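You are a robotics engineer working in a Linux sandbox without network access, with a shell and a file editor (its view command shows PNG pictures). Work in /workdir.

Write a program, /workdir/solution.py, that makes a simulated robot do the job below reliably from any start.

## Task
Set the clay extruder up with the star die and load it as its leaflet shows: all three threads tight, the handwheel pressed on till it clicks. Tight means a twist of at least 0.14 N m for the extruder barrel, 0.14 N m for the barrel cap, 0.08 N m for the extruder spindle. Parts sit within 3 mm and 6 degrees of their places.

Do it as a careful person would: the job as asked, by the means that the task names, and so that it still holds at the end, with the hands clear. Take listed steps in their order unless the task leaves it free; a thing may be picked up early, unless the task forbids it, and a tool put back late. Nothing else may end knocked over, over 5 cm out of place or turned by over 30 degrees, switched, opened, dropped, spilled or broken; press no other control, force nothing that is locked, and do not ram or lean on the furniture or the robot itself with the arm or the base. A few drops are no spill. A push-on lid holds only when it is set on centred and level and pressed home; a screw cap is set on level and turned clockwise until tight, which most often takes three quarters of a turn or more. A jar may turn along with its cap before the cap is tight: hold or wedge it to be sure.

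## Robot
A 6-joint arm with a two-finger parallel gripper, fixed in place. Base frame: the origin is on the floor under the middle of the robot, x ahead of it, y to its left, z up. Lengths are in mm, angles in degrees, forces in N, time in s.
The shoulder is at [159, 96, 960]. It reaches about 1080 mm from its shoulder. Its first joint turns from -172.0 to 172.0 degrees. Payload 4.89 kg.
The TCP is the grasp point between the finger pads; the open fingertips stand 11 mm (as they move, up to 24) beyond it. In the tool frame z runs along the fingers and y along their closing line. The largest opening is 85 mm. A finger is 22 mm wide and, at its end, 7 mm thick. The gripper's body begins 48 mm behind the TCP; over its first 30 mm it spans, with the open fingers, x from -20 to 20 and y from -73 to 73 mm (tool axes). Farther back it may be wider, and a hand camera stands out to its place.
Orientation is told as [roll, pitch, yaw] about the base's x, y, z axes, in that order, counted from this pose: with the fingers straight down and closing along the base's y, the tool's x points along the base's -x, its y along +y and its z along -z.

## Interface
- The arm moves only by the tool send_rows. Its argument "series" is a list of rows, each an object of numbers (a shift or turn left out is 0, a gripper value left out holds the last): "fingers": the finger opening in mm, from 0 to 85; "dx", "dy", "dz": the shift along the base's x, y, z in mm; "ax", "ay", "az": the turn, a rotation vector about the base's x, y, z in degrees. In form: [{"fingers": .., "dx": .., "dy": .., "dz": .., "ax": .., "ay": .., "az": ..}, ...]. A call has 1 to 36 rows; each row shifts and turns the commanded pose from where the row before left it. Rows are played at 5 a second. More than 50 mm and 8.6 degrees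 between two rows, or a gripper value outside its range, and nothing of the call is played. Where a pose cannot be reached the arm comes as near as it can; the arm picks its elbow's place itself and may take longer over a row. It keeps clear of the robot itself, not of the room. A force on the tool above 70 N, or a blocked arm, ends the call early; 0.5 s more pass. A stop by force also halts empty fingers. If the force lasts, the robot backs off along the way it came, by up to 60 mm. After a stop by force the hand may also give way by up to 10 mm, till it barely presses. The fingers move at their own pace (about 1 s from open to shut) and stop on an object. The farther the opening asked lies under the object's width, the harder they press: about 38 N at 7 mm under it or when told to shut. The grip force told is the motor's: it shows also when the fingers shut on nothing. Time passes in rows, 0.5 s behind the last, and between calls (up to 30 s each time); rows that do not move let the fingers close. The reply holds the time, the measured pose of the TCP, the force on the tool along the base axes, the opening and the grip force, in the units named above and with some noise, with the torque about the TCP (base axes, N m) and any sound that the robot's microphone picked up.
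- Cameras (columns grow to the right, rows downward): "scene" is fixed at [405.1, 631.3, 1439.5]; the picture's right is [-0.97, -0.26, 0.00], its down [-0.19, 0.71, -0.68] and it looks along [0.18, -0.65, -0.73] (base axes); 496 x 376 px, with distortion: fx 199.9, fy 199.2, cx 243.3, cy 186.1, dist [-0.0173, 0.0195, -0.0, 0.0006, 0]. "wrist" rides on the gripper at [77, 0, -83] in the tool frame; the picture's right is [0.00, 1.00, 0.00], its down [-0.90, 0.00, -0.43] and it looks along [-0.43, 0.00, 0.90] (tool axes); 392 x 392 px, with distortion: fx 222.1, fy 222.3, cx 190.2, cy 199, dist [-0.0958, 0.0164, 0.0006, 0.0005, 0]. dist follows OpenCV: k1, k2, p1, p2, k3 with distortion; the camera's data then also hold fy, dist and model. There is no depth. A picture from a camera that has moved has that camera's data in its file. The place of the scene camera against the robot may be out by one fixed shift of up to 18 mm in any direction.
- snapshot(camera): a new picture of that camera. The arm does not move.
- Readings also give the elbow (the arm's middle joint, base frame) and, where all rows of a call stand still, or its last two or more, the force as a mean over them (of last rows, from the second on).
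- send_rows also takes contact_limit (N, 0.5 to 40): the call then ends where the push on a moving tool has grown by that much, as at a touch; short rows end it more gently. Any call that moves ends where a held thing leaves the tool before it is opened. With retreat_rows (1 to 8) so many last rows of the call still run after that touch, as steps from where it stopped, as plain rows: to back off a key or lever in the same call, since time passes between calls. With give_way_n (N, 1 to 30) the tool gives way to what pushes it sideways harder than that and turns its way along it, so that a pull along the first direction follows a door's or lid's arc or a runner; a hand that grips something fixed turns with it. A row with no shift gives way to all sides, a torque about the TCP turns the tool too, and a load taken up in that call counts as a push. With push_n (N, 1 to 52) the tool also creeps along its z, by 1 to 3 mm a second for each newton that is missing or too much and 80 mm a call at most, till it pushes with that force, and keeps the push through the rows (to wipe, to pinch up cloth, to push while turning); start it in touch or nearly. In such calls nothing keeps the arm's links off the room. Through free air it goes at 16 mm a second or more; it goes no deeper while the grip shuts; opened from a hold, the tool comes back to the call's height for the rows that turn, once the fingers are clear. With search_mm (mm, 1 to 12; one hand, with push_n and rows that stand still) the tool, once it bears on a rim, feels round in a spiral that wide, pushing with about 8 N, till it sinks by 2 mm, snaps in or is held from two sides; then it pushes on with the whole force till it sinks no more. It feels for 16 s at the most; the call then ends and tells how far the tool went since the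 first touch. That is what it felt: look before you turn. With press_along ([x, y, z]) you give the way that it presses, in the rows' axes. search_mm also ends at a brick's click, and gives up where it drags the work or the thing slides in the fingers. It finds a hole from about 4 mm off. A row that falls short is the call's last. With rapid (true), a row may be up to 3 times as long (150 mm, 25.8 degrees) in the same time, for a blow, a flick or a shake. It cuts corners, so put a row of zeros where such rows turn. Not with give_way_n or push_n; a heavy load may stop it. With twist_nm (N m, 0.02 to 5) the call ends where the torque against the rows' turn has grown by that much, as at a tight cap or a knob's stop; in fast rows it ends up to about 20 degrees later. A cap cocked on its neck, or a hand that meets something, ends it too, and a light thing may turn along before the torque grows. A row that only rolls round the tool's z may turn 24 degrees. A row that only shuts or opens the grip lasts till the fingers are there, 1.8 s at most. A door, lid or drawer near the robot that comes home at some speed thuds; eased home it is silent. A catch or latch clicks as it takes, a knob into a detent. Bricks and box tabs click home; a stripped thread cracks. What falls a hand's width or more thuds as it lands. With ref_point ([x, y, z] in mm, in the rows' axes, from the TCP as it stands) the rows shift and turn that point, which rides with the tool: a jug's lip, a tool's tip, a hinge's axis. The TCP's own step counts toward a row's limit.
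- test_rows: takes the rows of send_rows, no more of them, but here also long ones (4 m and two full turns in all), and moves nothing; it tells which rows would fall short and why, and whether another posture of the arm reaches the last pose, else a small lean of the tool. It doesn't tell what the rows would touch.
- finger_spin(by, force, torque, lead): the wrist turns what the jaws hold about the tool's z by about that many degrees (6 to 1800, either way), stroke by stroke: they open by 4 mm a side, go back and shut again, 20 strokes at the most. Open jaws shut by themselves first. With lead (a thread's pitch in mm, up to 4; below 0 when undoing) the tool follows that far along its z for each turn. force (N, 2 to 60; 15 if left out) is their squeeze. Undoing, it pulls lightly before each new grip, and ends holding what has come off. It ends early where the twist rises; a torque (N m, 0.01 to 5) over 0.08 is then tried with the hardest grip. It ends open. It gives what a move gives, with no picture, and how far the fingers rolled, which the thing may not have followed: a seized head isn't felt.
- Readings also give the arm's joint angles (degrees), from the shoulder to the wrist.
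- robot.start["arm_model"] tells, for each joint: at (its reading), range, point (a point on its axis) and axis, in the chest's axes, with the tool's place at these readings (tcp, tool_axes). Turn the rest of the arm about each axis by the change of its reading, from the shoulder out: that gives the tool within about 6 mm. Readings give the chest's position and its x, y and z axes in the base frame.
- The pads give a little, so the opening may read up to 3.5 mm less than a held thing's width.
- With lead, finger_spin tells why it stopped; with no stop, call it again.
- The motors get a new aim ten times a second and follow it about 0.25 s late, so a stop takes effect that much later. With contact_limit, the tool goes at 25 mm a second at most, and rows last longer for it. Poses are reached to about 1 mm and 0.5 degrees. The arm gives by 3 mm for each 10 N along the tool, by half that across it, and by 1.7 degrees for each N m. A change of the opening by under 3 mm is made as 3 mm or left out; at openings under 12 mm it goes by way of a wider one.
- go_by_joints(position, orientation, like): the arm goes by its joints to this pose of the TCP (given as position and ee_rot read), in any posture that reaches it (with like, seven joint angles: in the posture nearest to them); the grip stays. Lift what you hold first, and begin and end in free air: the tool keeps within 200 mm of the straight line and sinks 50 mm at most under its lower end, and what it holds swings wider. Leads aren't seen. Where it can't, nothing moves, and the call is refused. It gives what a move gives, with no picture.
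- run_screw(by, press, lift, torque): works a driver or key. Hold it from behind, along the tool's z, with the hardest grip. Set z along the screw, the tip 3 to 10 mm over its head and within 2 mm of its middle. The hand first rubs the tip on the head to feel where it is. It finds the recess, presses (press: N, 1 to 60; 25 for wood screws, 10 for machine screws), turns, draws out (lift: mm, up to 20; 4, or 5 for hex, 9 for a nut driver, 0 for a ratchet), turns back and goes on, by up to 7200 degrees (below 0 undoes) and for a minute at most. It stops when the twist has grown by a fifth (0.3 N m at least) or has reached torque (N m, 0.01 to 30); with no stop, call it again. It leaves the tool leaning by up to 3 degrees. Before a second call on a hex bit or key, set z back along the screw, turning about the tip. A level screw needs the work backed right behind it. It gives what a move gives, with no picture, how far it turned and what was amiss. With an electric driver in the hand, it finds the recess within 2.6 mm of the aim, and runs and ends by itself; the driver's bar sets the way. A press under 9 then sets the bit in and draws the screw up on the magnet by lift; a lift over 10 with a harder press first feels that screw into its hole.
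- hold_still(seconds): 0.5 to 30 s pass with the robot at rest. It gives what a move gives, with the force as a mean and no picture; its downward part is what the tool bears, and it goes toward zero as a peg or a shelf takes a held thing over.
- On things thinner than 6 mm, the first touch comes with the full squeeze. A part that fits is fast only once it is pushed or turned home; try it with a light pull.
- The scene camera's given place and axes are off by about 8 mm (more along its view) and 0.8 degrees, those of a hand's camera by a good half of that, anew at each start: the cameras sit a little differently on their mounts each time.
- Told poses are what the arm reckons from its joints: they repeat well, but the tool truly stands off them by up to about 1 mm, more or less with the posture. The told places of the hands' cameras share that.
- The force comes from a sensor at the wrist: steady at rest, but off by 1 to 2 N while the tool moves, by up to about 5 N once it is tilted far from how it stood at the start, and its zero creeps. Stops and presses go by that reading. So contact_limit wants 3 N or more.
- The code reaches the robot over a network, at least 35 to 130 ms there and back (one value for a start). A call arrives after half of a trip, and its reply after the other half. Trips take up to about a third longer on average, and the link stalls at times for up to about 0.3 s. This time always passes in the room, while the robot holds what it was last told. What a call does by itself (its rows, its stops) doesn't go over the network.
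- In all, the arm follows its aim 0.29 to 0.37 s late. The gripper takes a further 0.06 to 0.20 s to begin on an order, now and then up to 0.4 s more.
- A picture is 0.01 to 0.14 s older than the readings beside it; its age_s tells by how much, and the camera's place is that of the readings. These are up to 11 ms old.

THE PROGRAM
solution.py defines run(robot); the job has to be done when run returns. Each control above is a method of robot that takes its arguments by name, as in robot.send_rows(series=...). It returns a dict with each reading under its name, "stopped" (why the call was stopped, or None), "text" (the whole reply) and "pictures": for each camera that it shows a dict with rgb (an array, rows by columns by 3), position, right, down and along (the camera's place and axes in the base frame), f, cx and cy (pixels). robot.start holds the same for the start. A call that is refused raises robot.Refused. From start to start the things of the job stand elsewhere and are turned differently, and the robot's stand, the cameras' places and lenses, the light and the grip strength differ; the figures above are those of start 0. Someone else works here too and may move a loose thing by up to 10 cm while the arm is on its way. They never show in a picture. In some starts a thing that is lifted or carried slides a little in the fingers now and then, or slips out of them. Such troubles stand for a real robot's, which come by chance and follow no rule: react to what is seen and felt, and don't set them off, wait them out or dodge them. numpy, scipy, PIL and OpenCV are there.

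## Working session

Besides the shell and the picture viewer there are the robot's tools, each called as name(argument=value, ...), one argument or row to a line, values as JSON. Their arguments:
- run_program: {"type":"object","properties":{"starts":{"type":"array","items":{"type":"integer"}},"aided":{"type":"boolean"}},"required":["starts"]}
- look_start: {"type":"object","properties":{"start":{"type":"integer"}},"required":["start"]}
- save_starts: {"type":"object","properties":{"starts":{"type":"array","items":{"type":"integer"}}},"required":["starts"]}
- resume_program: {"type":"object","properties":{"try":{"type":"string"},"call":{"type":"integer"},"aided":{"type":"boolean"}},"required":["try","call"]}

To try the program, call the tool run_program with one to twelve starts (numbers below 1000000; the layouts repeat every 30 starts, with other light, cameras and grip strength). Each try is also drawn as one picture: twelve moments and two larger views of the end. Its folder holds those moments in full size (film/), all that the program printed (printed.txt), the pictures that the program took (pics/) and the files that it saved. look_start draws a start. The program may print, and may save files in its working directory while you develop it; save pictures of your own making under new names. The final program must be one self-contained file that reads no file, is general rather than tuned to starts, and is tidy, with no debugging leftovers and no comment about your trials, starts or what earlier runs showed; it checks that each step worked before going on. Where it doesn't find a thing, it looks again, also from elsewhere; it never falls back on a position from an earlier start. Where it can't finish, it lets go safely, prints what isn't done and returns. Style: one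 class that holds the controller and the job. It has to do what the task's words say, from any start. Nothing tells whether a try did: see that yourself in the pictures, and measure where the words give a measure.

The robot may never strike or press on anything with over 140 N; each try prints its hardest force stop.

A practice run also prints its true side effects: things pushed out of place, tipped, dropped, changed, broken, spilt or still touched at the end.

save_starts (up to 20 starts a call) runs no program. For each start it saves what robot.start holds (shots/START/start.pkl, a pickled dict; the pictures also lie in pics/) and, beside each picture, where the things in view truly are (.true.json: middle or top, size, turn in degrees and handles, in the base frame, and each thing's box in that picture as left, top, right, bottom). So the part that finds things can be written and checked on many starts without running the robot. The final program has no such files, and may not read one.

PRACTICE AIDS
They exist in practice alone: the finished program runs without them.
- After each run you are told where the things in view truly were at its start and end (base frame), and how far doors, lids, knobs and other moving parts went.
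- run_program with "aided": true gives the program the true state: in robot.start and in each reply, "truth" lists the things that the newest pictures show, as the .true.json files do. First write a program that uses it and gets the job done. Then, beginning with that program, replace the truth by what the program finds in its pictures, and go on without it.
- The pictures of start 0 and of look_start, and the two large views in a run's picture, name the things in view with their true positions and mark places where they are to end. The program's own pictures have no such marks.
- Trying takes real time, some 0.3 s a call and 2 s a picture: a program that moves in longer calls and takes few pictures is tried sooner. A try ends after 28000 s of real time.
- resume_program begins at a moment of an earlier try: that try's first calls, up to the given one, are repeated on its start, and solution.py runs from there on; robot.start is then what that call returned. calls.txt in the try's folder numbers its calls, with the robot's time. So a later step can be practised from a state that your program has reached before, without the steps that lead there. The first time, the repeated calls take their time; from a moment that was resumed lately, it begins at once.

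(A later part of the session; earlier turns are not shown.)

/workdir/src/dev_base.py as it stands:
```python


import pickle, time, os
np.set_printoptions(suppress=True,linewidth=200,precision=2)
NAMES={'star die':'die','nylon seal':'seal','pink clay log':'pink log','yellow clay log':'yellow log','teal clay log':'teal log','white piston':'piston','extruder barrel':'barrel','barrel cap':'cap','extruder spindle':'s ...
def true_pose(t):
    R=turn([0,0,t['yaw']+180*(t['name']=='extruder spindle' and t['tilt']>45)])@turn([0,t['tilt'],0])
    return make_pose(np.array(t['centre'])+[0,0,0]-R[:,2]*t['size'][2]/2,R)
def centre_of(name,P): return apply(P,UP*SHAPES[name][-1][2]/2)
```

```bash
cd /workdir && cat src/10_motion.py src/20_looking.py
```

```text
class ExtruderJob:
    """The controller and the job.  What goes wrong raises RuntimeError, and the step is tried again."""

    def __init__(self, robot):
        self.robot = robot
        self.state = robot.start
        self.aim = self.tool
        self.mount = invert(self.tool) @ camera_pose(robot.start['pictures']['wrist'])
        self.table_colour = TABLE_COLOUR
        self.bench = self.leaflet = self.hole = None
        self.loose, self.last_seen = {}, {}
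        self.tilts = {name: set(RESTS.get(name, [0])[:1]) for name in SHAPES}
        self.held, self.empty_width = None, 0.0
        self.fitted, self.stack_top, self.touch_error = [], SEAT_TOP, 0.0
        self.clicked = False

    # ---- The room as obstacles

    def on_axis(self, height):
        return apply(self.bench, UP * height)

    def room_distance(self, points, without=None):
        """Distance of points from the furniture, the assembly and the loose things, the table aside."""
        x, y, z = np.moveaxis(apply(invert(self.bench), points), -1, 0)
        along, behind, _ = np.moveaxis(apply(invert(self.leaflet), points), -1, 0)
        lean = np.radians(LEAFLET_LEAN)
        leaflet = np.maximum.reduce([z * np.sin(lean) - behind * np.cos(lean), LEAFLET_LEFT - along, z - LEAFLET_TOP])
        nearest = np.minimum.reduce([SIDE_WALL - x, BACK_WALL - y, leaflet - 3])
        if without != 'stack':
            nearest = np.minimum(nearest, np.maximum(shape_distance(STACK, self.bench, points), z - self.stack_top))
        low = z < 160
        x, y, z, points = x[low], y[low], z[low], points[low]
        near = [beyond(np.maximum(x0 - x, x - x1), np.maximum(y0 - y, y - y1), np.maximum(z0 - z, z - z1))
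                for x0, x1, y0, y1, z0, z1 in FURNITURE]
        near += [shape_distance(SHAPES[name], pose, points) - 3 * (name == 'handwheel')
                 for name, pose in self.loose.items() if name != without]
        nearest[low] = np.minimum(nearest[low], np.minimum.reduce(near))
        return nearest

    def clearance(self, poses, opening, load=None, without=None):
        """Room around hand, arm and load (name, pose in the tool) at each pose; negative where it can't be had."""
        poses = np.reshape(poses, (-1, 4, 4))
        _, reachable, links = solve_arm(poses)
        room = np.full(len(poses), -100.0)
        if not reachable.any():
            return room
        spheres = hand_spheres(opening)
        hand = apply(poses[reachable], spheres[:, :3])
        pedestal = np.linalg.norm(hand[..., :2] - ARM_FOOT[:2], axis=-1) - 150
        above_table = 4 * (hand[..., 2] - spheres[:, 3] - TABLE_Z)
        gaps = [np.minimum(self.room_distance(hand, without), pedestal) - spheres[:, 3], above_table,
                np.minimum(self.room_distance(links[reachable], without), links[reachable, :, 2] - TABLE_Z) - 55]
        if load:
            gaps.append(self.room_distance(apply(poses[reachable] @ load[1], skin(load[0])), without))
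        room[reachable] = np.hstack(gaps).min(1)
        return room

    def in_sight(self, eyes, points, without=None):
        """For each eye, the share of points that nothing in the room hides from it."""
        points = np.reshape(points, (1, -1, 1, 3))
        rays = points + unit(np.reshape(eyes, (-1, 1, 1, 3)) - points) * np.arange(4, 150, 7.0)[:, None]
        return (self.room_distance(rays, without).min(2) > 0).mean(1)

    # ---- Moving

    @property
    def tool(self):
        rotation = Rotation.from_euler('xyz', self.state['ee_rot'], degrees=True).as_matrix()
        return make_pose(self.state['position'], rotation @ HAND_DOWN)

    @property
    def width(self):
        return float(np.clip(self.state['width'], 0, 85))

    def send(self, rows, **options):
        """Play rows; returns why they were stopped, or None."""
        self.state = self.robot.send_rows(series=rows, **options)
        stopped = self.state['stopped']
        self.clicked |= bool(re.search('heard:.*(snap|click)', self.state['text']))
        if stopped or 'push_n' in options:
            self.aim = self.tool
        if self.held and (self.width < self.empty_width or 'left the tool' in (stopped or '')):
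            name, self.held = self.held[0], None
            self.last_seen[name] = shifted(resting(name, 0), self.tool[:3, 3] * [1, 1, 0])
            self.tilts[name] |= set(RESTS.get(name, ()))
            raise RuntimeError(f'the {name} slipped out of the fingers')
        return stopped

    def follow(self, poses, rest=2, **options):
        """Go through poses, a row each; returns why the move was stopped, or None."""
        poses = list(poses) + [poses[-1]] * rest
        for first in range(0, len(poses), 36):
            rows = []
            for pose in poses[first:first + 36]:
                step = np.r_[pose[:3, 3] - self.aim[:3, 3], turn_of(pose[:3, :3] @ self.aim[:3, :3].T)]
                rows.append(dict(zip(('dx', 'dy', 'dz', 'ax', 'ay', 'az'), np.round(step, 4).tolist())))
                self.aim = pose
            stopped = self.send(rows, **options)
            if stopped:
                return stopped
        return None

    def move(self, goal, step=10.0, **options):
        return self.follow(line(self.aim, goal, step), **options)

    def lower(self, depth, step, force):
        """Go straight down, by that much or till the tool touches."""
        start = self.aim
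        if self.move(shifted(start, -UP * depth), step, contact_limit=force):
            self.aim = shifted(start, UP * (self.tool - start)[2, 3])

    def settle(self, goal):
        """Go to a nearby pose in free air and take out what the arm misses it by."""
        self.move(goal)
        for _ in range(2):
            miss = (goal - self.tool)[:3, 3] * [1, 1, 0.5]
            if np.linalg.norm(miss) < 0.7 and np.linalg.norm(turn_of((invert(goal) @ self.tool)[:3, :3])) < 0.7:
                break
            self.aim = shifted(self.tool, 0.3 * unit(miss + 1e-9))
            self.move(goal)

    def set_fingers(self, opening):
        self.send([{'fingers': float(np.clip(opening, 0, 85))}])

    @staticmethod
    def raised(pose, level):
        """The pose lifted to a level, drawn in towards the arm as far as its reach demands."""
        inward = unit((ARM_FOOT - pose[:3, 3]) * [1, 1, 0])
        for pull in range(0, 200, 10):
            high = shifted(pose, UP * max(level - pose[2, 3], 0) + inward * pull)
            if solve_arm(high[None])[1][0]:
                return high
        return pose

    @staticmethod
    def swing(start, goal, step):
        """Poses between two others, evenly by the joints, easing in and out."""
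        first, last = solve_arm(np.array([start, goal]))[0]
        rough = np.array([tool_pose(first + (last - first) * s) for s in np.linspace(0, 1, 9)])
        length = np.linalg.norm(np.diff(rough[:, :3, 3], axis=0), axis=1).max()
        angle = np.linalg.norm(turn_of(rough[1:, :3, :3] @ rough[:-1, :3, :3].transpose(0, 2, 1)), axis=1).max()
        count = int(np.ceil(8 * 1.25 * max(length / step, angle / 8.0, 1e-3)))
        share = np.arange(1, count + 1) / count
        share = (share + share * share * (3 - 2 * share)) / 2
        return np.array([tool_pose(first + (last - first) * s) for s in share])

    def route(self, goal):
        """The lowest free way to a pose, or None: up, across (if need be, by the front of the stand) and down."""
        def room(poses):
            return self.clearance(poses, self.width, self.held).min()

        front = apply(self.bench, [-60, -120, 0])
        facing = np.degrees(np.arctan2(front[1], front[0] - ARM_FOOT[0])) - 12
        for level, detour in itertools.product(TABLE_Z + np.arange(50, 420, 25), (False, True)):
            stations = [self.raised(self.aim, level), self.raised(goal, level)]
            if detour:
                roll = solve_arm(np.array(stations))[0][:, 5].mean()
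                stations.insert(1, make_pose([*front[:2], level], hand_rotation(facing - roll)))
            legs = list(zip(stations, stations[1:]))
            across = np.vstack([self.swing(a, b, 15.0) for a, b in legs])
            wanted = 14 if level < TABLE_Z + 150 else np.clip(room([stations[0], stations[-1]]) - 1, 5, 14)
            if room(across) < wanted or self.held and apply(across @ self.held[1], skin(self.held[0]))[..., 2].min() < TABLE_Z + 20:
                continue
            ends = (self.aim, stations[0]), (goal, stations[-1])
            if all(room(line(end, station, 6.0)) > min(room(end), 3) - 1.5 for end, station in ends):
                return np.vstack([line(self.aim, stations[0], 20.0),
                                  *[self.swing(a, b, 30.0 if self.held else 42.0) for a, b in legs],
                                  line(stations[-1], goal, 20.0)])
        return None

    def effort(self, poses, room, ample=7.0):
        """What it costs to use poses: turning the wrist, and having less than ample room."""
        rolls, now = solve_arm(poses)[0][:, 5], solve_arm(self.aim[None])[0][0, 5]
        cost = 0.05 * np.abs(rolls - now) + 0.08 * np.abs(rolls) + 60 * (1 - np.minimum(room / ample, 1))
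        return np.where(room > 0.2 * ample, cost, np.inf)

    def travel(self, poses, costs=(0,), needed=True):
        """Go through free air to the cheapest of some poses that there is a way to; returns its index."""
        for index in np.argsort(costs)[:min(np.isfinite(costs).sum(), 10)]:
            way = self.route(poses[index])
            if way is not None:
                stopped = self.follow(way)
                if stopped:
                    raise RuntimeError(stopped)
                error = invert(poses[index]) @ self.tool
                if np.linalg.norm(error[:3, 3]) > 2 or np.linalg.norm(turn_of(error[:3, :3])) > 1:
                    self.aim = self.tool
                    self.move(poses[index])
                return index
        if needed:
            raise RuntimeError('there is no free way for the arm')
        return None

    # ---- Looking

    def look(self, camera='wrist'):
        picture = self.robot.snapshot(camera=camera)['pictures'][camera]
        if camera == 'scene':
            return read_picture(picture, camera_pose(picture))
        view = dict(read_picture(picture, self.tool @ self.mount), tool=self.tool)
        view['hidden'] = covered(view, self.tool, hand_solids(self.width), 4)
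        return coloured(view, self.table_colour)

    def look_at(self, target, distance, close=False, without=None):
        """Take a picture of a point from as steeply above as the arm allows; a close one with the hand upright."""
        offset = apply(self.mount, unit(np.array([0, -0.47 if close else -0.15, 1])) * distance)
        rotations = [hand_rotation(yaw, tilt) for tilt in range(-20, 41, 10) for yaw in range(0, 360, 15)]
        poses = np.array([make_pose(target - rotation @ offset, rotation) for rotation in rotations])
        eyes = (poses @ self.mount)[:, :3, 3]
        costs = self.effort(poses, self.clearance(poses, self.width), 25) + 2 * np.degrees(np.arccos(unit(eyes - target)[:, 2]))
        self.travel(poses, costs + 100 * (1 - self.in_sight(eyes, target + ring(20, 0, 6), without)))
        return self.look()

    def first_views(self):
        """The scene camera's picture, then the hand camera's all around."""
        yield self.look('scene')
        for pan in (0, 35, -35, 70, -70):
            facing = turn(UP * pan)
            self.follow(self.swing(self.aim, make_pose(ARM_FOOT + facing @ [400, 130, 120], facing @ HAND_DOWN), 40.0))
            yield self.look()
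            yield self.look('scene')

    def find_bench(self):
        """Find the stand, and with it the bench; learn the table's colour."""
        for view in self.first_views():
            score, self.bench = guess_bench(view)
            if score < 0.95:
                continue
            self.leaflet = self.bench @ make_pose([0, LEAFLET_FOOT - 80, 0])
            view = self.look_at(apply(self.bench, [20, 0, STAND_TOP]), 340)
            self.table_colour = np.median(view['tint'][~self.on_table(view)['hidden']], 0)
            view = coloured(view, self.table_colour)
            for reach in (70, 12):
                score, self.bench = refine(view, 'bench', self.bench, reach, turning=True)
            if score > 0.5:
                self.leaflet = self.bench @ make_pose([0, LEAFLET_FOOT - 60, 0])
                return view
        raise RuntimeError('the stand is nowhere to be seen')

    def calibrate(self, overview):
        """Fix the seat's place, and how the camera sits on the hand, by looking at the seat from all sides."""
        seat, sightings = self.on_axis(SEAT_TOP), []
        facing = solve_arm(make_pose(seat, HAND_DOWN)[None])[0][0, 0]
        for roll, height, back in ((-150, 30, 77), (-90, 35, 0), (-60, 130, 77), (30, 30, 77), (90, 35, 0), (120, 130, 77)):
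            rotation = hand_rotation(facing - roll)
            pose = make_pose(seat + UP * height - rotation[:, 0] * back, rotation)
            if self.clearance(pose, self.width)[0] > 3:
                self.travel([pose])
                view = self.look()
                score, found = refine(view, 'seat', make_pose(seat), 45)
                if score > 0.45:
                    sightings.append((view, project(view, found[:3, 3])))
        if len(sightings) < 4:
            raise RuntimeError('the seat on the stand cannot be made out')

        def misfit(numbers):
            change = make_pose(numbers[:3], turn(numbers[3:6]))
            errors = [project(dict(view, pose=view['pose'] @ change), seat + np.r_[numbers[6:], 0]) - pixel
                      for view, pixel in sightings]
            return np.r_[np.ravel(errors), 0.03 * numbers[:3], 0.3 * numbers[3:6]]

        numbers = least_squares(misfit, np.zeros(8)).x
        self.mount = self.mount @ make_pose(numbers[:3], turn(numbers[3:6]))
        overview['pose'] = overview['tool'] @ self.mount
        self.bench = refine(overview, 'bench', self.bench, 12, turning=True)[1]
        self.bench[:2, 3] = seat[:2] + numbers[6:]

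    def survey(self, overview):
        """Look the table over for the leaflet's edge and the loose things."""
        views = [overview] + [self.look_at(apply(self.bench, spot), 300) for spot in SURVEY]
        leaflet = fit_leaflet(views, self.bench)
        self.leaflet = self.leaflet if leaflet is None else leaflet
        for view in views:
            self.notice(view)

    def on_table(self, view):
        """The view with all but the open table hidden."""
        rows, columns = np.indices(view['hidden'].shape)
        spots = on_plane(view, np.c_[columns.ravel(), rows.ravel()], TABLE_Z).reshape(*rows.shape, 3)
        x, y, _ = np.moveaxis(apply(invert(self.bench), spots), -1, 0)
        outside = (x < FAR_END) | (x > SIDE_WALL - 2) | (y < FRONT_EDGE + 2) | (apply(invert(self.leaflet), spots)[..., 1] > -3)
        solids = [box(*each) for each in FURNITURE] + [cylinder(24, STAND_TOP, self.stack_top)]
        return hide(view, outside | covered(view, self.bench, solids, 1))

    def sightings(self, view, table):
        """The loose things that a picture shows, by name."""
        matches = []
        for name in SHAPES.keys() - self.fitted:
            fits = [each for tilt in self.tilts[name] for each in candidates(table, name, resting(name, tilt))]
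            if name in self.last_seen and shown(table, name, self.last_seen[name]) > 0.6:
                fits.append(refine(table, name, self.last_seen[name], 8, abs(self.last_seen[name][2, 2]) < 0.99))
            matches += [(score + HEAD_START.get(name, 0), name, pose)
                        for score, pose in fits if score > 0.42 and shown(table, name, pose) > 0.6]
        if self.hole is not None and 'spindle' not in self.fitted:
            score, pose = refine(view, 'knob', make_pose(self.hole), 6)
            matches += [(2, 'spindle', pose)] * (score > 0.45)
        found = {}
        for _, name, pose in sorted(matches, key=lambda each: -each[0]):
            if name not in found and not overlaps(name, pose, found):
                found[name] = pose
        return found

    def notice(self, view):
        """Bring the list of loose things up to date with a picture."""
        table = self.on_table(view)
        found = self.sightings(view, table)
        unseen = {name: pose for name, pose in self.loose.items() if name not in found and not (
            shown(table, name, pose) > 0.9 and match(table, name, pose, 8)[0] < 0.3)}
        found = {name: pose for name, pose in found.items() if not overlaps(name, pose, {
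            other: place for other, place in unseen.items() if HEAD_START.get(other, 0) > HEAD_START.get(name, 0)})}
        self.loose = {name: pose for name, pose in unseen.items() if not overlaps(name, pose, found)} | found
        self.last_seen |= found

    def locate(self, name):
        """Find a part, if need be by searching the table, and fix its pose from close by."""
        spots = [(apply(self.bench, spot), 300) for spot in SURVEY]
        spots += [(spot, 210) for spot in apply(self.bench, grid((-200, -60, 80, 220), (-110, 10, 130), 0))]
        if name in self.last_seen:
            spots.insert(0, (np.r_[self.last_seen[name][:2, 3], TABLE_Z], 300))
        for spot, distance in spots:
            for _ in range(3):
                if name in self.loose:
                    points = apply(self.loose[name], skin(name))
                    top = np.r_[points.mean(0)[:2], points[:, 2].max()]
                    view = self.look_at(top, 170 if np.ptp(points[:, :2], axis=0).max() > 60 else 120, True, name)
                    self.loose.pop(name)
                    self.notice(view)
                    if name in self.loose and np.linalg.norm(apply(self.loose[name], skin(name)).mean(0) - points.mean(0)) < 15:
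                        return with_balls(view, self.loose[name]) if name == 'handwheel' else self.loose[name]
            self.notice(self.look_at(spot, distance))
        raise RuntimeError(f'the {name} is nowhere to be seen')

    def find_hole(self):
        """Fix the place of the hole in the spindle block."""
        mouth = make_pose(apply(self.bench, [*BLOCK_HOLE[:2], BLOCK_TOP]))
        for distance in (120, 160, 200):
            score, found = refine(self.look_at(mouth[:3, 3], distance, True), 'hole', mouth, 14)
            if score > 0.4:
                self.hole = found[:3, 3] - UP * (BLOCK_TOP - BLOCK_HOLE[2])
                return
        raise RuntimeError('the hole in the spindle block cannot be made out')
```

```bash
cd /workdir && cat src/30_handling.py src/40_job.py; cat dev_base.py dev_log.py build.sh
```

```text
    # ---- Picking up and putting down

    def grasps(self, name, pose):
        """Ways to take a part as (cost, tool pose, way in, opening, grip); the cheapest leave it ready to fit."""
        standing = abs(pose[2, 2]) > 0.7
        heading = np.degrees(np.arctan2(*pose[1::-1, 0 if standing else 2]))
        yaws = heading + np.arange(0, 360, 180 if not standing else 60 if name == 'handwheel' else 10)
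        variants = [(0, 17), (0, 6)] + [(bank, 10) for bank in (15, -15, 30, -30) if not standing]
        plans = []
        for tilt, grip in itertools.product((0, 15, -15, 30, -30, 45, -45, 55, -55), GRIPS[name]):
            width, height, floor = grip
            point, ready = apply(pose, UP * height), tilt == 0 and grip == GRIPS[name][0] and pose[2, 2] > 0.7
            lowest = pose[2, 3] + floor if ready else TABLE_Z + 2.5
            poses = np.array([grasp_pose(point, hand_rotation(yaw, tilt, bank), width, lowest, depth)
                              for yaw in yaws for bank, depth in variants[:1 if ready else None]])
            inside, spheres = invert(poses) @ pose, hand_spheres(width + 3)
            depth = tip_reach(width) - apply(inside, [UP * height])[:, 0, 2]
            fits = (shape_distance(SHAPES[name], pose, apply(poses, spheres[:, :3])) - spheres[:, 3]).min(1) > 0
            cost = np.maximum(np.abs(lean_of(inside)), abs(tilt)) + 50 * np.abs(poses[:, 2, 1])
            cost += 0 if ready else 100 + 0.6 * abs(height - 0.65 * SHAPES[name][-1][2]) + 3 * np.maximum(10 - depth, 0)
            for gap, ways in itertools.product((20, 10), ([UP] * len(poses), -poses[:, :3, 2])[:2 - ready]):
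                room = np.min([self.clearance(shifted(poses, np.multiply(ways, back)), width + gap, None, name)
                               for back in (0, 15, 45)], 0)
                costs = cost + self.effort(poses, np.where(fits & (standing | (depth > 2.5)), room, -1)) + 1.5 * (20 - gap)
                plans += [(*each, width + gap, grip) for each in zip(costs, poses, ways) if np.isfinite(each[0])]
            if plans and ready:
                break
        return plans

    def pick(self, name):
        """Take a part up; returns whether it is held as it has to be fitted."""
        pose = self.locate(name)
        plans = self.grasps(name, pose)
        if not plans:
            raise RuntimeError(f'there is no room to take the {name}')
        index = self.travel([shifted(goal, way * 45) for _, goal, way, *_ in plans], [plan[0] for plan in plans])
        _, goal, way, opening, grip = plans[index]
        self.set_fingers(opening)
        self.confirm(name, pose, goal, opening)
        self.settle(shifted(goal, way * 22))
        if self.move(goal, 2.5, contact_limit=6):
            self.loose.pop(name, None)
            raise RuntimeError(f'the fingers touched something on their way to the {name}')
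        self.grip(name, pose, grip)
        self.lift(way, sideways=abs(pose[2, 2]) < 0.7)
        return grip == GRIPS[name][0] and abs(lean_of(self.held[1])) < 3

    def confirm(self, name, pose, goal, opening):
        """A last look, since things may have been moved while the arm was on its way."""
        self.loose.pop(name)
        view = self.look()
        self.notice(view)
        now = self.loose.get(name)
        if now is None and shown(self.on_table(view), name, pose) < 0.8:
            now = self.loose[name] = pose
        if now is None or np.linalg.norm(middle(name, now) - middle(name, pose)) > 5:
            raise RuntimeError(f'the {name} has been moved')
        if self.clearance(goal, opening, None, name)[0] < -1:
            raise RuntimeError(f'something is in the way of the {name}')

    def grip(self, name, pose, grip):
        """Close the fingers on a part, and work out how it lies between them."""
        width, height, _ = grip
        asked = max(width - (3 if 'log' in name else 10), 0)
        self.set_fingers(asked)
        self.loose.pop(name, None)
        if not asked + 1.5 < self.width < width + 3:
            self.set_fingers(width + 16)
            raise RuntimeError(f'the fingers did not close on the {name}')
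        inside = invert(self.tool) @ pose
        rotation = turn([0, 180 + lean_of(inside), 0])
        self.held = name, make_pose(apply(inside, UP * height) * [1, 0, 1] - rotation[:, 2] * height, rotation)
        self.empty_width = (asked + self.width) / 2

    def lift(self, way, sideways):
        """Lift the load clear; a lying one may have to come away from what it lies against."""
        ways = np.vstack([way, unit(ring(0.35, 1, 8))] if sideways else [way])
        room = np.sum([np.minimum(self.clearance(shifted(np.array([self.aim] * len(ways)), ways * up), self.width, self.held), 5)
                       for up in (8, 16, 30, 45)], 0)
        stopped = self.move(shifted(self.aim, ways[room.argmax()] * 45), 6.0, contact_limit=15)
        if stopped:
            raise RuntimeError(stopped)

    def holding(self, spots, tilt=0.0):
        """Tool poses, at all yaws, that have the load's origin at spots and its axis at a tilt."""
        rotations = [hand_rotation(yaw, lean_of(self.held[1]) - tilt) for yaw in range(0, 360, 15)]
        return np.array([make_pose(spot - rotation @ self.held[1][:3, 3], rotation) for spot in spots for rotation in rotations])

    def hover(self, goals, lift, costs=0, without=None):
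        """Carry the load to a place that high over the handiest of some tool poses; returns that, or None."""
        above, opening = shifted(goals, UP * (lift + 15)), self.width + 16
        room = np.minimum(self.clearance(above, opening, self.held), self.clearance(goals, opening, None, without))
        index = self.travel(above, costs + self.effort(above, room), needed=False)
        if index is None:
            return None
        self.settle(shifted(goals[index], UP * lift))
        return goals[index]

    def release(self):
        """Open the fingers and draw the hand up, clear of the part; returns where the part was let go."""
        name, inside = self.held
        pose, self.held = self.tool @ inside, None
        self.set_fingers(self.width + 14)
        self.rise(apply(pose, skin(name))[:, 2].max() + 35)
        return pose

    def rise(self, level):
        self.move(self.raised(self.aim, level))

    def into_block(self):
        """Stand the held spindle in its block; returns whether it went in."""
        goal = self.hover(self.holding([self.hole + UP * 13]), BLOCK_TOP - 10)
        if goal is None:
            return False
        self.lower(BLOCK_TOP - 10, 1.0, 4)
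        if self.tool[2, 3] > goal[2, 3] + 12:
            self.send([{}] * 3, push_n=8, search_mm=4, press_along=[0, 0, -1])
            self.lower(self.aim[2, 3] - goal[2, 3], 1.0, 5)
        if self.tool[2, 3] > goal[2, 3] + 12:
            self.rise(self.tool[2, 3] + 30)
            return False
        self.release()
        self.loose['spindle'] = make_pose(self.hole)
        return True

    def onto_table(self, tilt):
        """Set the held part down on a free spot with its axis at a tilt; returns whether the arm could."""
        name, inside = self.held
        spots = apply(self.bench, grid(range(-220, 240, 20), range(-140, 170, 20), 0))
        costs = (0.1 * np.abs(np.linalg.norm((spots - ARM_FOOT)[:, :2], axis=1) - 620)
                 + 0.04 * np.linalg.norm(spots - self.aim[:3, 3], axis=1) - np.minimum(self.room_distance(spots + UP * 5), 80))
        best = np.argsort(costs)[:24:2]
        rest = resting(name, tilt, 0)
        goals = self.holding(spots[best] + rest[:3, 3], tilt)
        goals[:, :2, 3] -= (goals @ inside)[:, :2, 2] * SHAPES[name][-1][2] / 2
        if self.hover(goals, 10, np.repeat(costs[best], len(goals) // len(best))) is None:
            return False
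        self.lower(16, 1.0, 4)
        pose = self.release()
        self.loose[name] = self.last_seen[name] = shifted(pose, UP * (TABLE_Z + rest[2, 3] - pose[2, 3]))
        self.tilts[name].add(abs(tilt))
        return True

    def put_down(self):
        """Set the held part down, upright if the grip allows, else as near to that as it rests."""
        name, lean = self.held[0], lean_of(self.held[1])
        if self.into_block() if name == 'spindle' else self.onto_table(0):
            return
        for tilt in (95.5 if name == 'barrel' else 90.0, 180.0):
            if self.onto_table(np.copysign(tilt, lean)):
                return
        raise RuntimeError(f'there is no room to put the {name} down')

    def fetch(self, name):
        """End up holding a part upright from above, putting it down to take it anew as often as that needs."""
        for _ in range(4):
            if self.pick(name):
                return
            self.put_down()
        raise RuntimeError(f'the {name} could not be taken from above')

    # ---- Fitting

    def foot_height(self):
        return (self.tool @ self.held[1])[2, 3] - TABLE_Z

    def twist_in(self):
        """Press the load down lightly and turn it clockwise, which seats it or starts its thread."""
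        self.send([{'az': -8.0}] * 8 + [{}] * 2, push_n=8)

    def set_in(self, name):
        """Bring the held part to its place on the assembly, feeling for the way in where it catches on the rim."""
        rim, home, _ = STEPS[name]
        goals = self.holding([self.on_axis(home)])
        if self.hover(goals, rim + 6 - home, 0.3 * np.abs(solve_arm(goals)[0][:, 5] + 40), 'stack') is None:
            raise RuntimeError(f'there is no free way for the {name}')
        self.lower(self.foot_height() - home + 1.5 * (name not in FILLING), 0.9, 4)
        if name not in FILLING:
            self.twist_in()
        if self.foot_height() > home + (3 if name in FILLING else 1.3):
            self.send([{}] * 3, push_n=6 if name in FILLING else 10, search_mm=4)
            if name not in FILLING:
                self.twist_in()
        if self.foot_height() > home + (3 if name in FILLING else 1.6):
            raise RuntimeError(f'the {name} does not go in')

    def over_axis(self, height, roll=None):
        """The upright tool pose at a height over the seat, with the wrist at a roll or as it is."""
        joints = solve_arm(np.array([make_pose(self.on_axis(height), HAND_DOWN), self.aim]))[0]
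        return make_pose(self.on_axis(height), hand_rotation(joints[0, 0] - (joints[1, 5] if roll is None else roll)))

    def feel(self, height):
        """Touch the assembly's top with the fingertips; returns how far it stands over a height."""
        goal = self.over_axis(height + self.touch_error + tip_reach(12))
        self.set_fingers(12)
        self.settle(shifted(goal, UP * 9))
        self.lower(14, 0.8, 4)
        self.send([{}] * 4, push_n=6)
        return self.tool[2, 3] - goal[2, 3]

    def wrench(self, width, torque):
        """Grip hard and turn on in small steps; returns whether the twist was reached."""
        roll = np.clip(solve_arm(self.aim[None])[0][0, 5], -150, 40)
        self.settle(self.over_axis(self.tool[2, 3] - TABLE_Z, roll))
        zero = self.robot.hold_still(seconds=0.5)['torque'][2]
        self.set_fingers(width - 12)
        turned, twist = 0.0, 0.0
        while twist < torque and turned < (110 if twist > 0.2 * torque else 24):
            step = 1.0 if twist > 0.65 * torque else 3.0
            self.follow([spun(self.aim, -step, self.aim[:3, 3])])
            turned, twist = turned + step, self.state['torque'][2] - zero
        self.set_fingers(width + 14)
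        return twist >= torque

    def tighten(self, name):
        """Run the part that is in the fingers down its thread and make it tight."""
        pitch, torque = THREADS[name]
        self.held = None
        for _ in range(6):
            self.state = self.robot.finger_spin(by=1300, force=30, torque=round(torque * 2 / 3, 2), lead=pitch)
            self.aim = self.tool
            if self.state['fingers rolled'] < 1290 and self.wrench(GRIPS[name][0][0], torque):
                return True
        return False

    def press_home(self):
        """With the fingertips on the handwheel, press harder and harder till it clicks."""
        for force in (12, 22, 32, 42, 52):
            if not self.clicked:
                self.send([{}] * 8, push_n=force)
        return self.clicked

    def in_barrel(self, name):
        """Whether a look down the barrel shows that part on top."""
        view = self.look_at(self.on_axis(self.stack_top + 2), 115, True)
        top = project(view, self.on_axis(FILLING[name]) + ring(4, 0))
        return sample(view['maps'][MARKS[name][0][0]], top).mean() > 0.4

    def fit(self, name):
        """One step of the leaflet, checked."""
        _, home, face = STEPS[name]
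        if name == 'spindle' and self.hole is None:
            self.find_hole()
        self.fetch(name)
        self.clicked = False
        self.set_in(name)
        gripped = self.tool
        done = self.tighten(name) if name in THREADS else self.release() is not None
        top = face if name in FILLING else home + SHAPES[name][-1][2]
        self.stack_top = max(self.stack_top, top)
        self.rise(TABLE_Z + self.stack_top + 35)
        if name in FILLING and not self.in_barrel(name):
            raise RuntimeError(f'the {name} is not in the barrel')
        if 'log' not in name:
            if name in FILLING:
                self.travel([self.over_axis(face + 45)])
            excess = self.feel(face)
            if name == 'handwheel':
                done = self.press_home()
                self.rise(TABLE_Z + face + 35)
                excess = self.feel(face)
            self.rise(TABLE_Z + self.stack_top + 45)
            if not done or abs(excess) > 2.0:
                raise RuntimeError(f'the {name} does not sit right')
        self.fitted.append(name)

    # ---- The job

    def recover(self):
        """After a mishap: get clear, and put down what is still held."""
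        self.rise(min(self.tool[2, 3] + 60, TABLE_Z + 300))
        if self.held:
            self.put_down()

    def prepare(self):
        overview = self.find_bench()
        self.calibrate(overview)
        self.travel([self.over_axis(SEAT_TOP + 45)])
        self.touch_error += self.feel(SEAT_TOP + 1)
        self.rise(TABLE_Z + SEAT_TOP + 45)
        self.set_fingers(70)
        self.survey(overview)

    def attempt(self, step, *arguments):
        """Try a step till it works; returns whether it did."""
        for attempt in range(4):
            try:
                if attempt:
                    self.recover()
                step(*arguments)
                return True
            except (RuntimeError, self.robot.Refused) as trouble:
                print(f'Trouble: {trouble}.')
        return False

    def withdraw(self):
        """Let go of anything still held and take the hand clear."""
        self.recover()
        self.rise(TABLE_Z + 300)

    def run(self):
        if self.attempt(self.prepare):
            for name in STEPS:
                if not self.attempt(self.fit, name):
                    break
        self.attempt(self.withdraw)
        left = [name for name in STEPS if name not in self.fitted]
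        print('Not done: fitting the ' + ', the '.join(left) + '.' if left else 'The extruder is set up and loaded.')


def run(robot):
    ExtruderJob(robot).run()
#!/bin/bash
cd /workdir/src; cat [0-9]*.py "$@" > ../solution.pycat: dev_base.py: No such file or directory
cat: dev_log.py: No such file or directory
```

```bash
cd /workdir && cat src/00_head.py
```

```text
"""Assemble and load the clay extruder as its leaflet shows.

Lengths are in mm, angles in degrees.  Poses are 4 x 4 matrices in the base
frame.  A part's own frame has its origin in the middle of its foot and z along
its axis.  The bench frame has its origin on the table under the stand's seat,
x towards the spindle block and y towards the leaflet.
"""
import itertools
import re

import cv2
import numpy as np
from scipy.optimize import least_squares
from scipy.spatial.transform import Rotation

UP = np.array([0.0, 0.0, 1.0])
TABLE_Z = 740.0
HAND_DOWN = np.diag([-1.0, 1.0, -1.0])

# The arm: foot of the first axis, link lengths and sideways offsets.
ARM_FOOT = np.array([60.0, 0.0, 960.0])
UPPER_ARM, FOREARM, WRIST_SIDE, WRIST_LINK, HAND_LENGTH, ARM_SIDE = 425.0, 392.0, 127.0, 100.0, 242.0, 7.0
JOINT_RANGE = np.array([[-160, 160], [-85, 105], [12, 158], [-55, 260], [25, 155], [-165, 165]])

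# The bench, in the bench frame.  Boxes are (x0, x1, y0, y1, z0, z1).
STAND_TOP, SEAT_TOP, BLOCK_TOP = 50.0, 55.0, 37.0
SIDE_WALL, BACK_WALL, FRONT_EDGE, FAR_END = 296.0, 470.0, -200.0, -360.0
LEAFLET_LEFT, LEAFLET_FOOT, LEAFLET_TOP, LEAFLET_LEAN = -205.0, 241.0, 265.0, 28.0
STAND = [(-53, 53, -30, 30, 40, STAND_TOP), (-53, -43, -30, 30, 0, 40), (43, 53, -30, 30, 0, 40),
         (-77, -53, -11, 11, 0, 8), (53, 77, -11, 11, 0, 8)]
BLOCK, BLOCK_HOLE = (120, 180, -20, 40, 0, BLOCK_TOP), (150.0, 10.0, 3.0)
TRAY, TUBS, LIDS = (-425, -235, -8, 238, 0, 25), (-555, -297, -82, -38, 0, 30), (-600, -257, -157, -113, 0, 12)
FURNITURE = np.array([*STAND, BLOCK, TRAY, TUBS, LIDS], float)
STACK = [(23, 50, 80), (15.5, 80, 130), (21, 130, 156), (13, 156, 196), (27.5, 196, 215)]
SURVEY = [(-110, -110, 0), (160, -110, 0), (150, 120, 0), (-110, 120, 0)]

# Each part is a stack of coaxial cylinders (radius, from, to), listed from its foot up.
DIE, LOG, NUT = [(14.0, 0, 10), (8.5, 10, 13)], [(10.6, 0, 16)], (23.0, 0, 24)
SHAPES = {
    'die': DIE, 'ribbon die': DIE, 'hair die': DIE,
    'seal': [(14.0, 0, 9)],
    'barrel': [NUT, (15.5, 24, 90)],
    'pink log': LOG, 'yellow log': LOG, 'teal log': LOG,
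    'piston': [(11.0, 0, 14)],
    'cap': [(20.7, 0, 15), (9.0, 15, 20)],
    'spindle': [(3.8, 0, 40), (13.0, 40, 53), (3.3, 53, 63)],
    'handwheel': [(12.0, 0, 9), (24.5, 9, 21)],
}
# The tilts from upright at which a part rests: as it is laid out, then after a fall.
RESTS = {'barrel': (95.5,), 'spindle': (90,)}

# Where parts are gripped: width, height on the axis and lowest height of the fingertips.  The first grip fits a part.
LOG_GRIP = [(21.2, 13, 9)]
GRIPS = {'die': [(28, 7, 3)], 'seal': [(28, 6, 2.5)], 'piston': [(22, 11, 7.5)], 'cap': [(41, 10, 4)],
         'pink log': LOG_GRIP, 'yellow log': LOG_GRIP, 'teal log': LOG_GRIP, 'handwheel': [(48, 15, 10)],
         'barrel': [(31, 75, 58), (31, 86, 70), (31, 60, 43), (31, 46, 29), (46, 12, 3), (46, 3, 3)],
         'spindle': [(26, 46.5, 40), (7.6, 20, 3), (7.6, 6, 3)]}

# The leaflet's order.  Heights over the table: the rim that a part's foot has to pass, the foot when the hand
# has set the part in, and the face that the fingertips can touch once it is fitted.
STEPS = {'die': (55, 53, 66), 'seal': (66, 63, 72), 'barrel': (72, 55, 140),
         'pink log': (140, 132.5, 140), 'yellow log': (140, 132.5, 140), 'teal log': (140, 132.5, 140),
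         'piston': (140, 134, 140), 'cap': (140, 135, 150), 'spindle': (150, 142, 188),
         'handwheel': (197.5, 189.5, 209)}
FILLING = {'pink log': 87, 'yellow log': 103, 'teal log': 119, 'piston': 134}  # their tops in the barrel
THREADS = {'barrel': (1.5, 0.3), 'cap': (1.5, 0.3), 'spindle': (1.2, 0.18)}  # pitch, and twist to give in N m


def unit(v):
    return v / np.linalg.norm(v, axis=-1, keepdims=True)


def turn(vector):
    """Rotation matrix of a rotation vector in degrees."""
    return Rotation.from_rotvec(np.array(vector, float), degrees=True).as_matrix()


def turn_of(matrix):
    return Rotation.from_matrix(matrix).as_rotvec(degrees=True)


def make_pose(position=(0, 0, 0), rotation=np.eye(3)):
    pose = np.eye(4)
    pose[:3, :3], pose[:3, 3] = rotation, position
    return pose


def shifted(pose, shift):
    pose = pose.copy()
    pose[..., :3, 3] += shift
    return pose


def apply(pose, points):
    """Points of a pose's own frame in the frame around it."""
    return np.asarray(points, float) @ np.swapaxes(pose[..., :3, :3], -1, -2) + (
        pose[:3, 3] if pose.ndim == 2 else pose[:, None, :3, 3])


def invert(pose):
    return np.linalg.inv(pose)


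def hand_rotation(yaw, tilt=0.0, bank=0.0):
    """A positive tilt lowers the camera and points the fingers away from it; a bank raises one finger."""
    return turn([0, 0, yaw]) @ turn([bank, 0, 0]) @ turn([0, -tilt, 0]) @ HAND_DOWN


def line(start, goal, step, step_turn=6.0):
    """Poses on the straight way after start, up to goal."""
    shift, swing = goal[:3, 3] - start[:3, 3], turn_of(goal[:3, :3] @ start[:3, :3].T)
    count = int(np.ceil(max(np.linalg.norm(shift) / step, np.linalg.norm(swing) / step_turn, 1e-6)))
    return np.array([make_pose(start[:3, 3] + shift * s, turn(swing * s) @ start[:3, :3])
                     for s in np.arange(1, count + 1) / count])


def ring(radius, height, count=24):
    angle = np.arange(count) * 2 * np.pi / count
    return np.stack([radius * np.cos(angle), radius * np.sin(angle), np.full(count, float(height))], 1)


def box(x0, x1, y0, y1, z0, z1):
    """Points on a box, so that a part of it can be drawn where the rest is out of view."""
    return np.array(list(itertools.product(np.linspace(x0, x1, 5), np.linspace(y0, y1, 5), (z0, z1))))


def cylinder(radius, start, end):
    return np.vstack([ring(radius, start), ring(radius, end)])


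def skin(name):
    """Points all over a part, in its own frame."""
    return np.vstack([ring(radius, height, 12) for radius, start, end in SHAPES[name]
                      for height in np.linspace(start, end, 2 + int(end - start) // 15)])


def beyond(*excesses):
    """Distance from a solid, negative inside, from how far points lie outside it in each direction."""
    return np.sqrt(sum(np.maximum(each, 0) ** 2 for each in excesses)) + np.minimum(np.maximum.reduce(excesses), 0)


def shape_distance(shape, pose, points):
    local = apply(invert(pose), points)
    off_axis, along = np.hypot(local[..., 0], local[..., 1]), local[..., 2]
    return np.min([beyond(off_axis - radius, np.maximum(start - along, along - end)) for radius, start, end in shape], 0)


def overlaps(name, pose, parts):
    """Whether a part would lie in any of some others, given by name."""
    centre = apply(pose, skin(name)).mean(0)
    return any(shape_distance(SHAPES[other], place, centre) < 3
               or shape_distance(SHAPES[name], pose, apply(place, skin(other)).mean(0)) < 3
               for other, place in parts.items())


def resting(name, tilt, level=TABLE_Z):
    """The pose of a part that rests on a level at a tilt."""
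    rotation = turn([0, tilt, 0])
    return make_pose(UP * (level - (skin(name) @ rotation[2]).min()), rotation)


def spun(pose, angle, about):
    """A pose turned about the plumb line through a point."""
    return make_pose(about, turn(UP * angle)) @ shifted(pose, -np.asarray(about))


def tip_reach(opening):
    """How far the fingertips stand beyond the TCP."""
    return np.sqrt(57.0 ** 2 - (opening / 2 - 5.5) ** 2) - 32.4


def hand_spheres(opening):
    """The hand as spheres (x, y, z, radius) in the tool frame."""
    half, tip = opening / 2, tip_reach(opening)
    outline = [(0, 0), (4, 0), (7.5, 0), (13, 7), (0, 8), (13.5, 14), (0, 16), (14, 22), (0, 25), (14, 32)]
    side = [(x, half + y, tip - z, 0) for x in (-11, -5.5, 0, 5.5, 11) for y, z in outline]
    knuckle = np.array([half + 24, tip - 52])
    crank = np.array([np.interp(opening, [0, 28, 85], [50, 57, 63]), np.interp(opening, [0, 28, 85], [-62, -70, -88])])
    side += [(x, *(knuckle + (crank - knuckle) * s), 10) for x in (-5, 5) for s in (0, 0.33, 0.67, 1)]
    side += [(x, half + 9, tip - 45, 9) for x in (-11, 11)] + [(x, 25, -70, 14) for x in (-7, 7)]
    body = [(0, 0, -63, 16), (80, 0, -99, 22), (55, 0, -117, 9), (-42, 0, -94, 18), (-42, 0, -112, 18)]
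    body += [(0, 0, z, 42) for z in (-112, -140, -170, -205)]
    return np.array(side + [(x, -y, z, r) for x, y, z, r in side] + body, float)


def grasp_pose(point, rotation, width, floor, depth):
    """The tool pose that has a point between the pads at a depth, or as deep as fingertips over a floor get."""
    across, between, along = np.abs(rotation[2])
    aside = -np.sign(rotation[2, 0]) * min(6, 16 * across)
    depth = min(depth, (point[2] - floor - (11 - abs(aside)) * across - (width / 2 + 9) * between) / along)
    return make_pose(point - rotation @ [aside, 0, tip_reach(width) - depth], rotation)


def lean_of(pose):
    """The tilt of the hand that sets a part upright, from the part's pose in the tool frame."""
    return np.degrees(np.arctan2(-pose[..., 0, 2], -pose[..., 2, 2]))


def solve_arm(poses):
    """Joint angles for tool poses, whether they can be had, and the arm's links as spheres."""
    x, z = poses[:, :3, 0], poses[:, :3, 2]
    wrist = poses[:, :3, 3] - HAND_LENGTH * z - ARM_FOOT
    offset = (WRIST_SIDE + ARM_SIDE) / np.hypot(wrist[:, 0], wrist[:, 1])
    pan = np.arctan2(wrist[:, 1], wrist[:, 0]) - np.arcsin(np.minimum(offset, 1))
    out = np.stack([np.cos(pan), np.sin(pan), 0 * pan], 1)
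    side = np.cross(UP, out)
    lean = np.arctan2(-z[:, 2], (z * out).sum(1))
    link = out * np.sin(lean)[:, None] + UP * np.cos(lean)[:, None]
    bend = wrist - WRIST_LINK * link
    end = bend - WRIST_SIDE * side
    r, h = (end * out).sum(1), end[:, 2]
    elbow = np.arccos(np.clip((r * r + h * h - UPPER_ARM ** 2 - FOREARM ** 2) / (2 * UPPER_ARM * FOREARM), -1, 1))
    lift = np.arctan2(r, h) - np.arctan2(FOREARM * np.sin(elbow), UPPER_ARM + FOREARM * np.cos(elbow))
    joints = np.degrees(np.stack([
        pan, lift, elbow, lift + elbow + np.pi / 2 - lean, np.arccos(np.clip((z * side).sum(1), -1, 1)),
        np.arctan2((np.cross(x, link) * z).sum(1), -(link * x).sum(1))], 1))
    reachable = ((joints >= JOINT_RANGE[:, 0]) & (joints <= JOINT_RANGE[:, 1])).all(1) & (offset < 0.8)
    top = UPPER_ARM * (out * np.sin(lift)[:, None] + UP * np.cos(lift)[:, None]) + ARM_SIDE * side
    centres = [wrist, wrist - 25 * z, (wrist + bend) / 2, bend, bend - 25 * link, (bend + end) / 2, end, end - 25 * side]
    centres += [end + (top - end) * s for s in (0.2, 0.4, 0.6, 0.8, 1)]
    return joints, reachable, np.stack(centres, 1) + ARM_FOOT


def tool_pose(joints):
    pan, lift, elbow, pitch, swing, roll = np.radians(joints)
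    out = np.array([np.cos(pan), np.sin(pan), 0])
    side, lean = np.cross(UP, out), lift + elbow + np.pi / 2 - pitch
    upper, fore, link, normal = (out * np.sin(a) + UP * np.cos(a) for a in (lift, lift + elbow, lean, lean + np.pi / 2))
    z = normal * np.sin(swing) + side * np.cos(swing)
    x = turn(z * np.degrees(roll)) @ -link
    position = (ARM_FOOT + UPPER_ARM * upper + FOREARM * fore + (WRIST_SIDE + ARM_SIDE) * side
                + WRIST_LINK * link + HAND_LENGTH * z)
    return make_pose(position, np.stack([x, np.cross(z, x), z], 1))


def project(view, points):
    """Pixels of points; those out of the lens's field come back far off the picture."""
    local = (np.asarray(points, float) - view['pose'][:3, 3]) @ view['pose'][:3, :3]
    x, y = np.moveaxis(local[..., :2] / np.maximum(local[..., 2:], 1e-3), -1, 0)
    k1, k2, p1, p2, k3 = view['dist']
    r2 = np.minimum(x * x + y * y, 3.0)
    scale = 1 + r2 * (k1 + r2 * (k2 + r2 * k3))
    bent = np.stack([x * scale + 2 * p1 * x * y + p2 * (r2 + 2 * x * x),
                     y * scale + 2 * p2 * x * y + p1 * (r2 + 2 * y * y)], -1)
    return np.where((r2 < 3.0)[..., None], bent * np.diag(view['K'])[:2] + view['K'][:2, 2], -1e4)


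def on_plane(view, pixels, z):
    """Where the rays through pixels meet the level z."""
    flat = cv2.undistortPoints(np.array(pixels, float).reshape(-1, 1, 2), view['K'], view['dist']).reshape(-1, 2)
    rays = np.c_[flat, np.ones(len(flat))] @ view['pose'][:3, :3].T
    eye = view['pose'][:3, 3]
    return eye + rays * (z - eye[2]) / np.minimum(rays[:, 2:], -1e-3)


def sample(image, pixels):
    """Nearest values of a map at pixels, zero outside it."""
    column, row = np.moveaxis(np.round(pixels).astype(int), -1, 0)
    inside = (column >= 0) & (row >= 0) & (column < image.shape[1]) & (row < image.shape[0])
    return image[row * inside, column * inside] * inside


def grid(xs, ys, z):
    return np.array([(x, y, z) for x in xs for y in ys], float)


def camera_pose(picture):
    axes = np.stack([picture['right'], picture['down'], picture['along']], 1)
    return make_pose(picture['position'], Rotation.from_matrix(axes).as_matrix())
```

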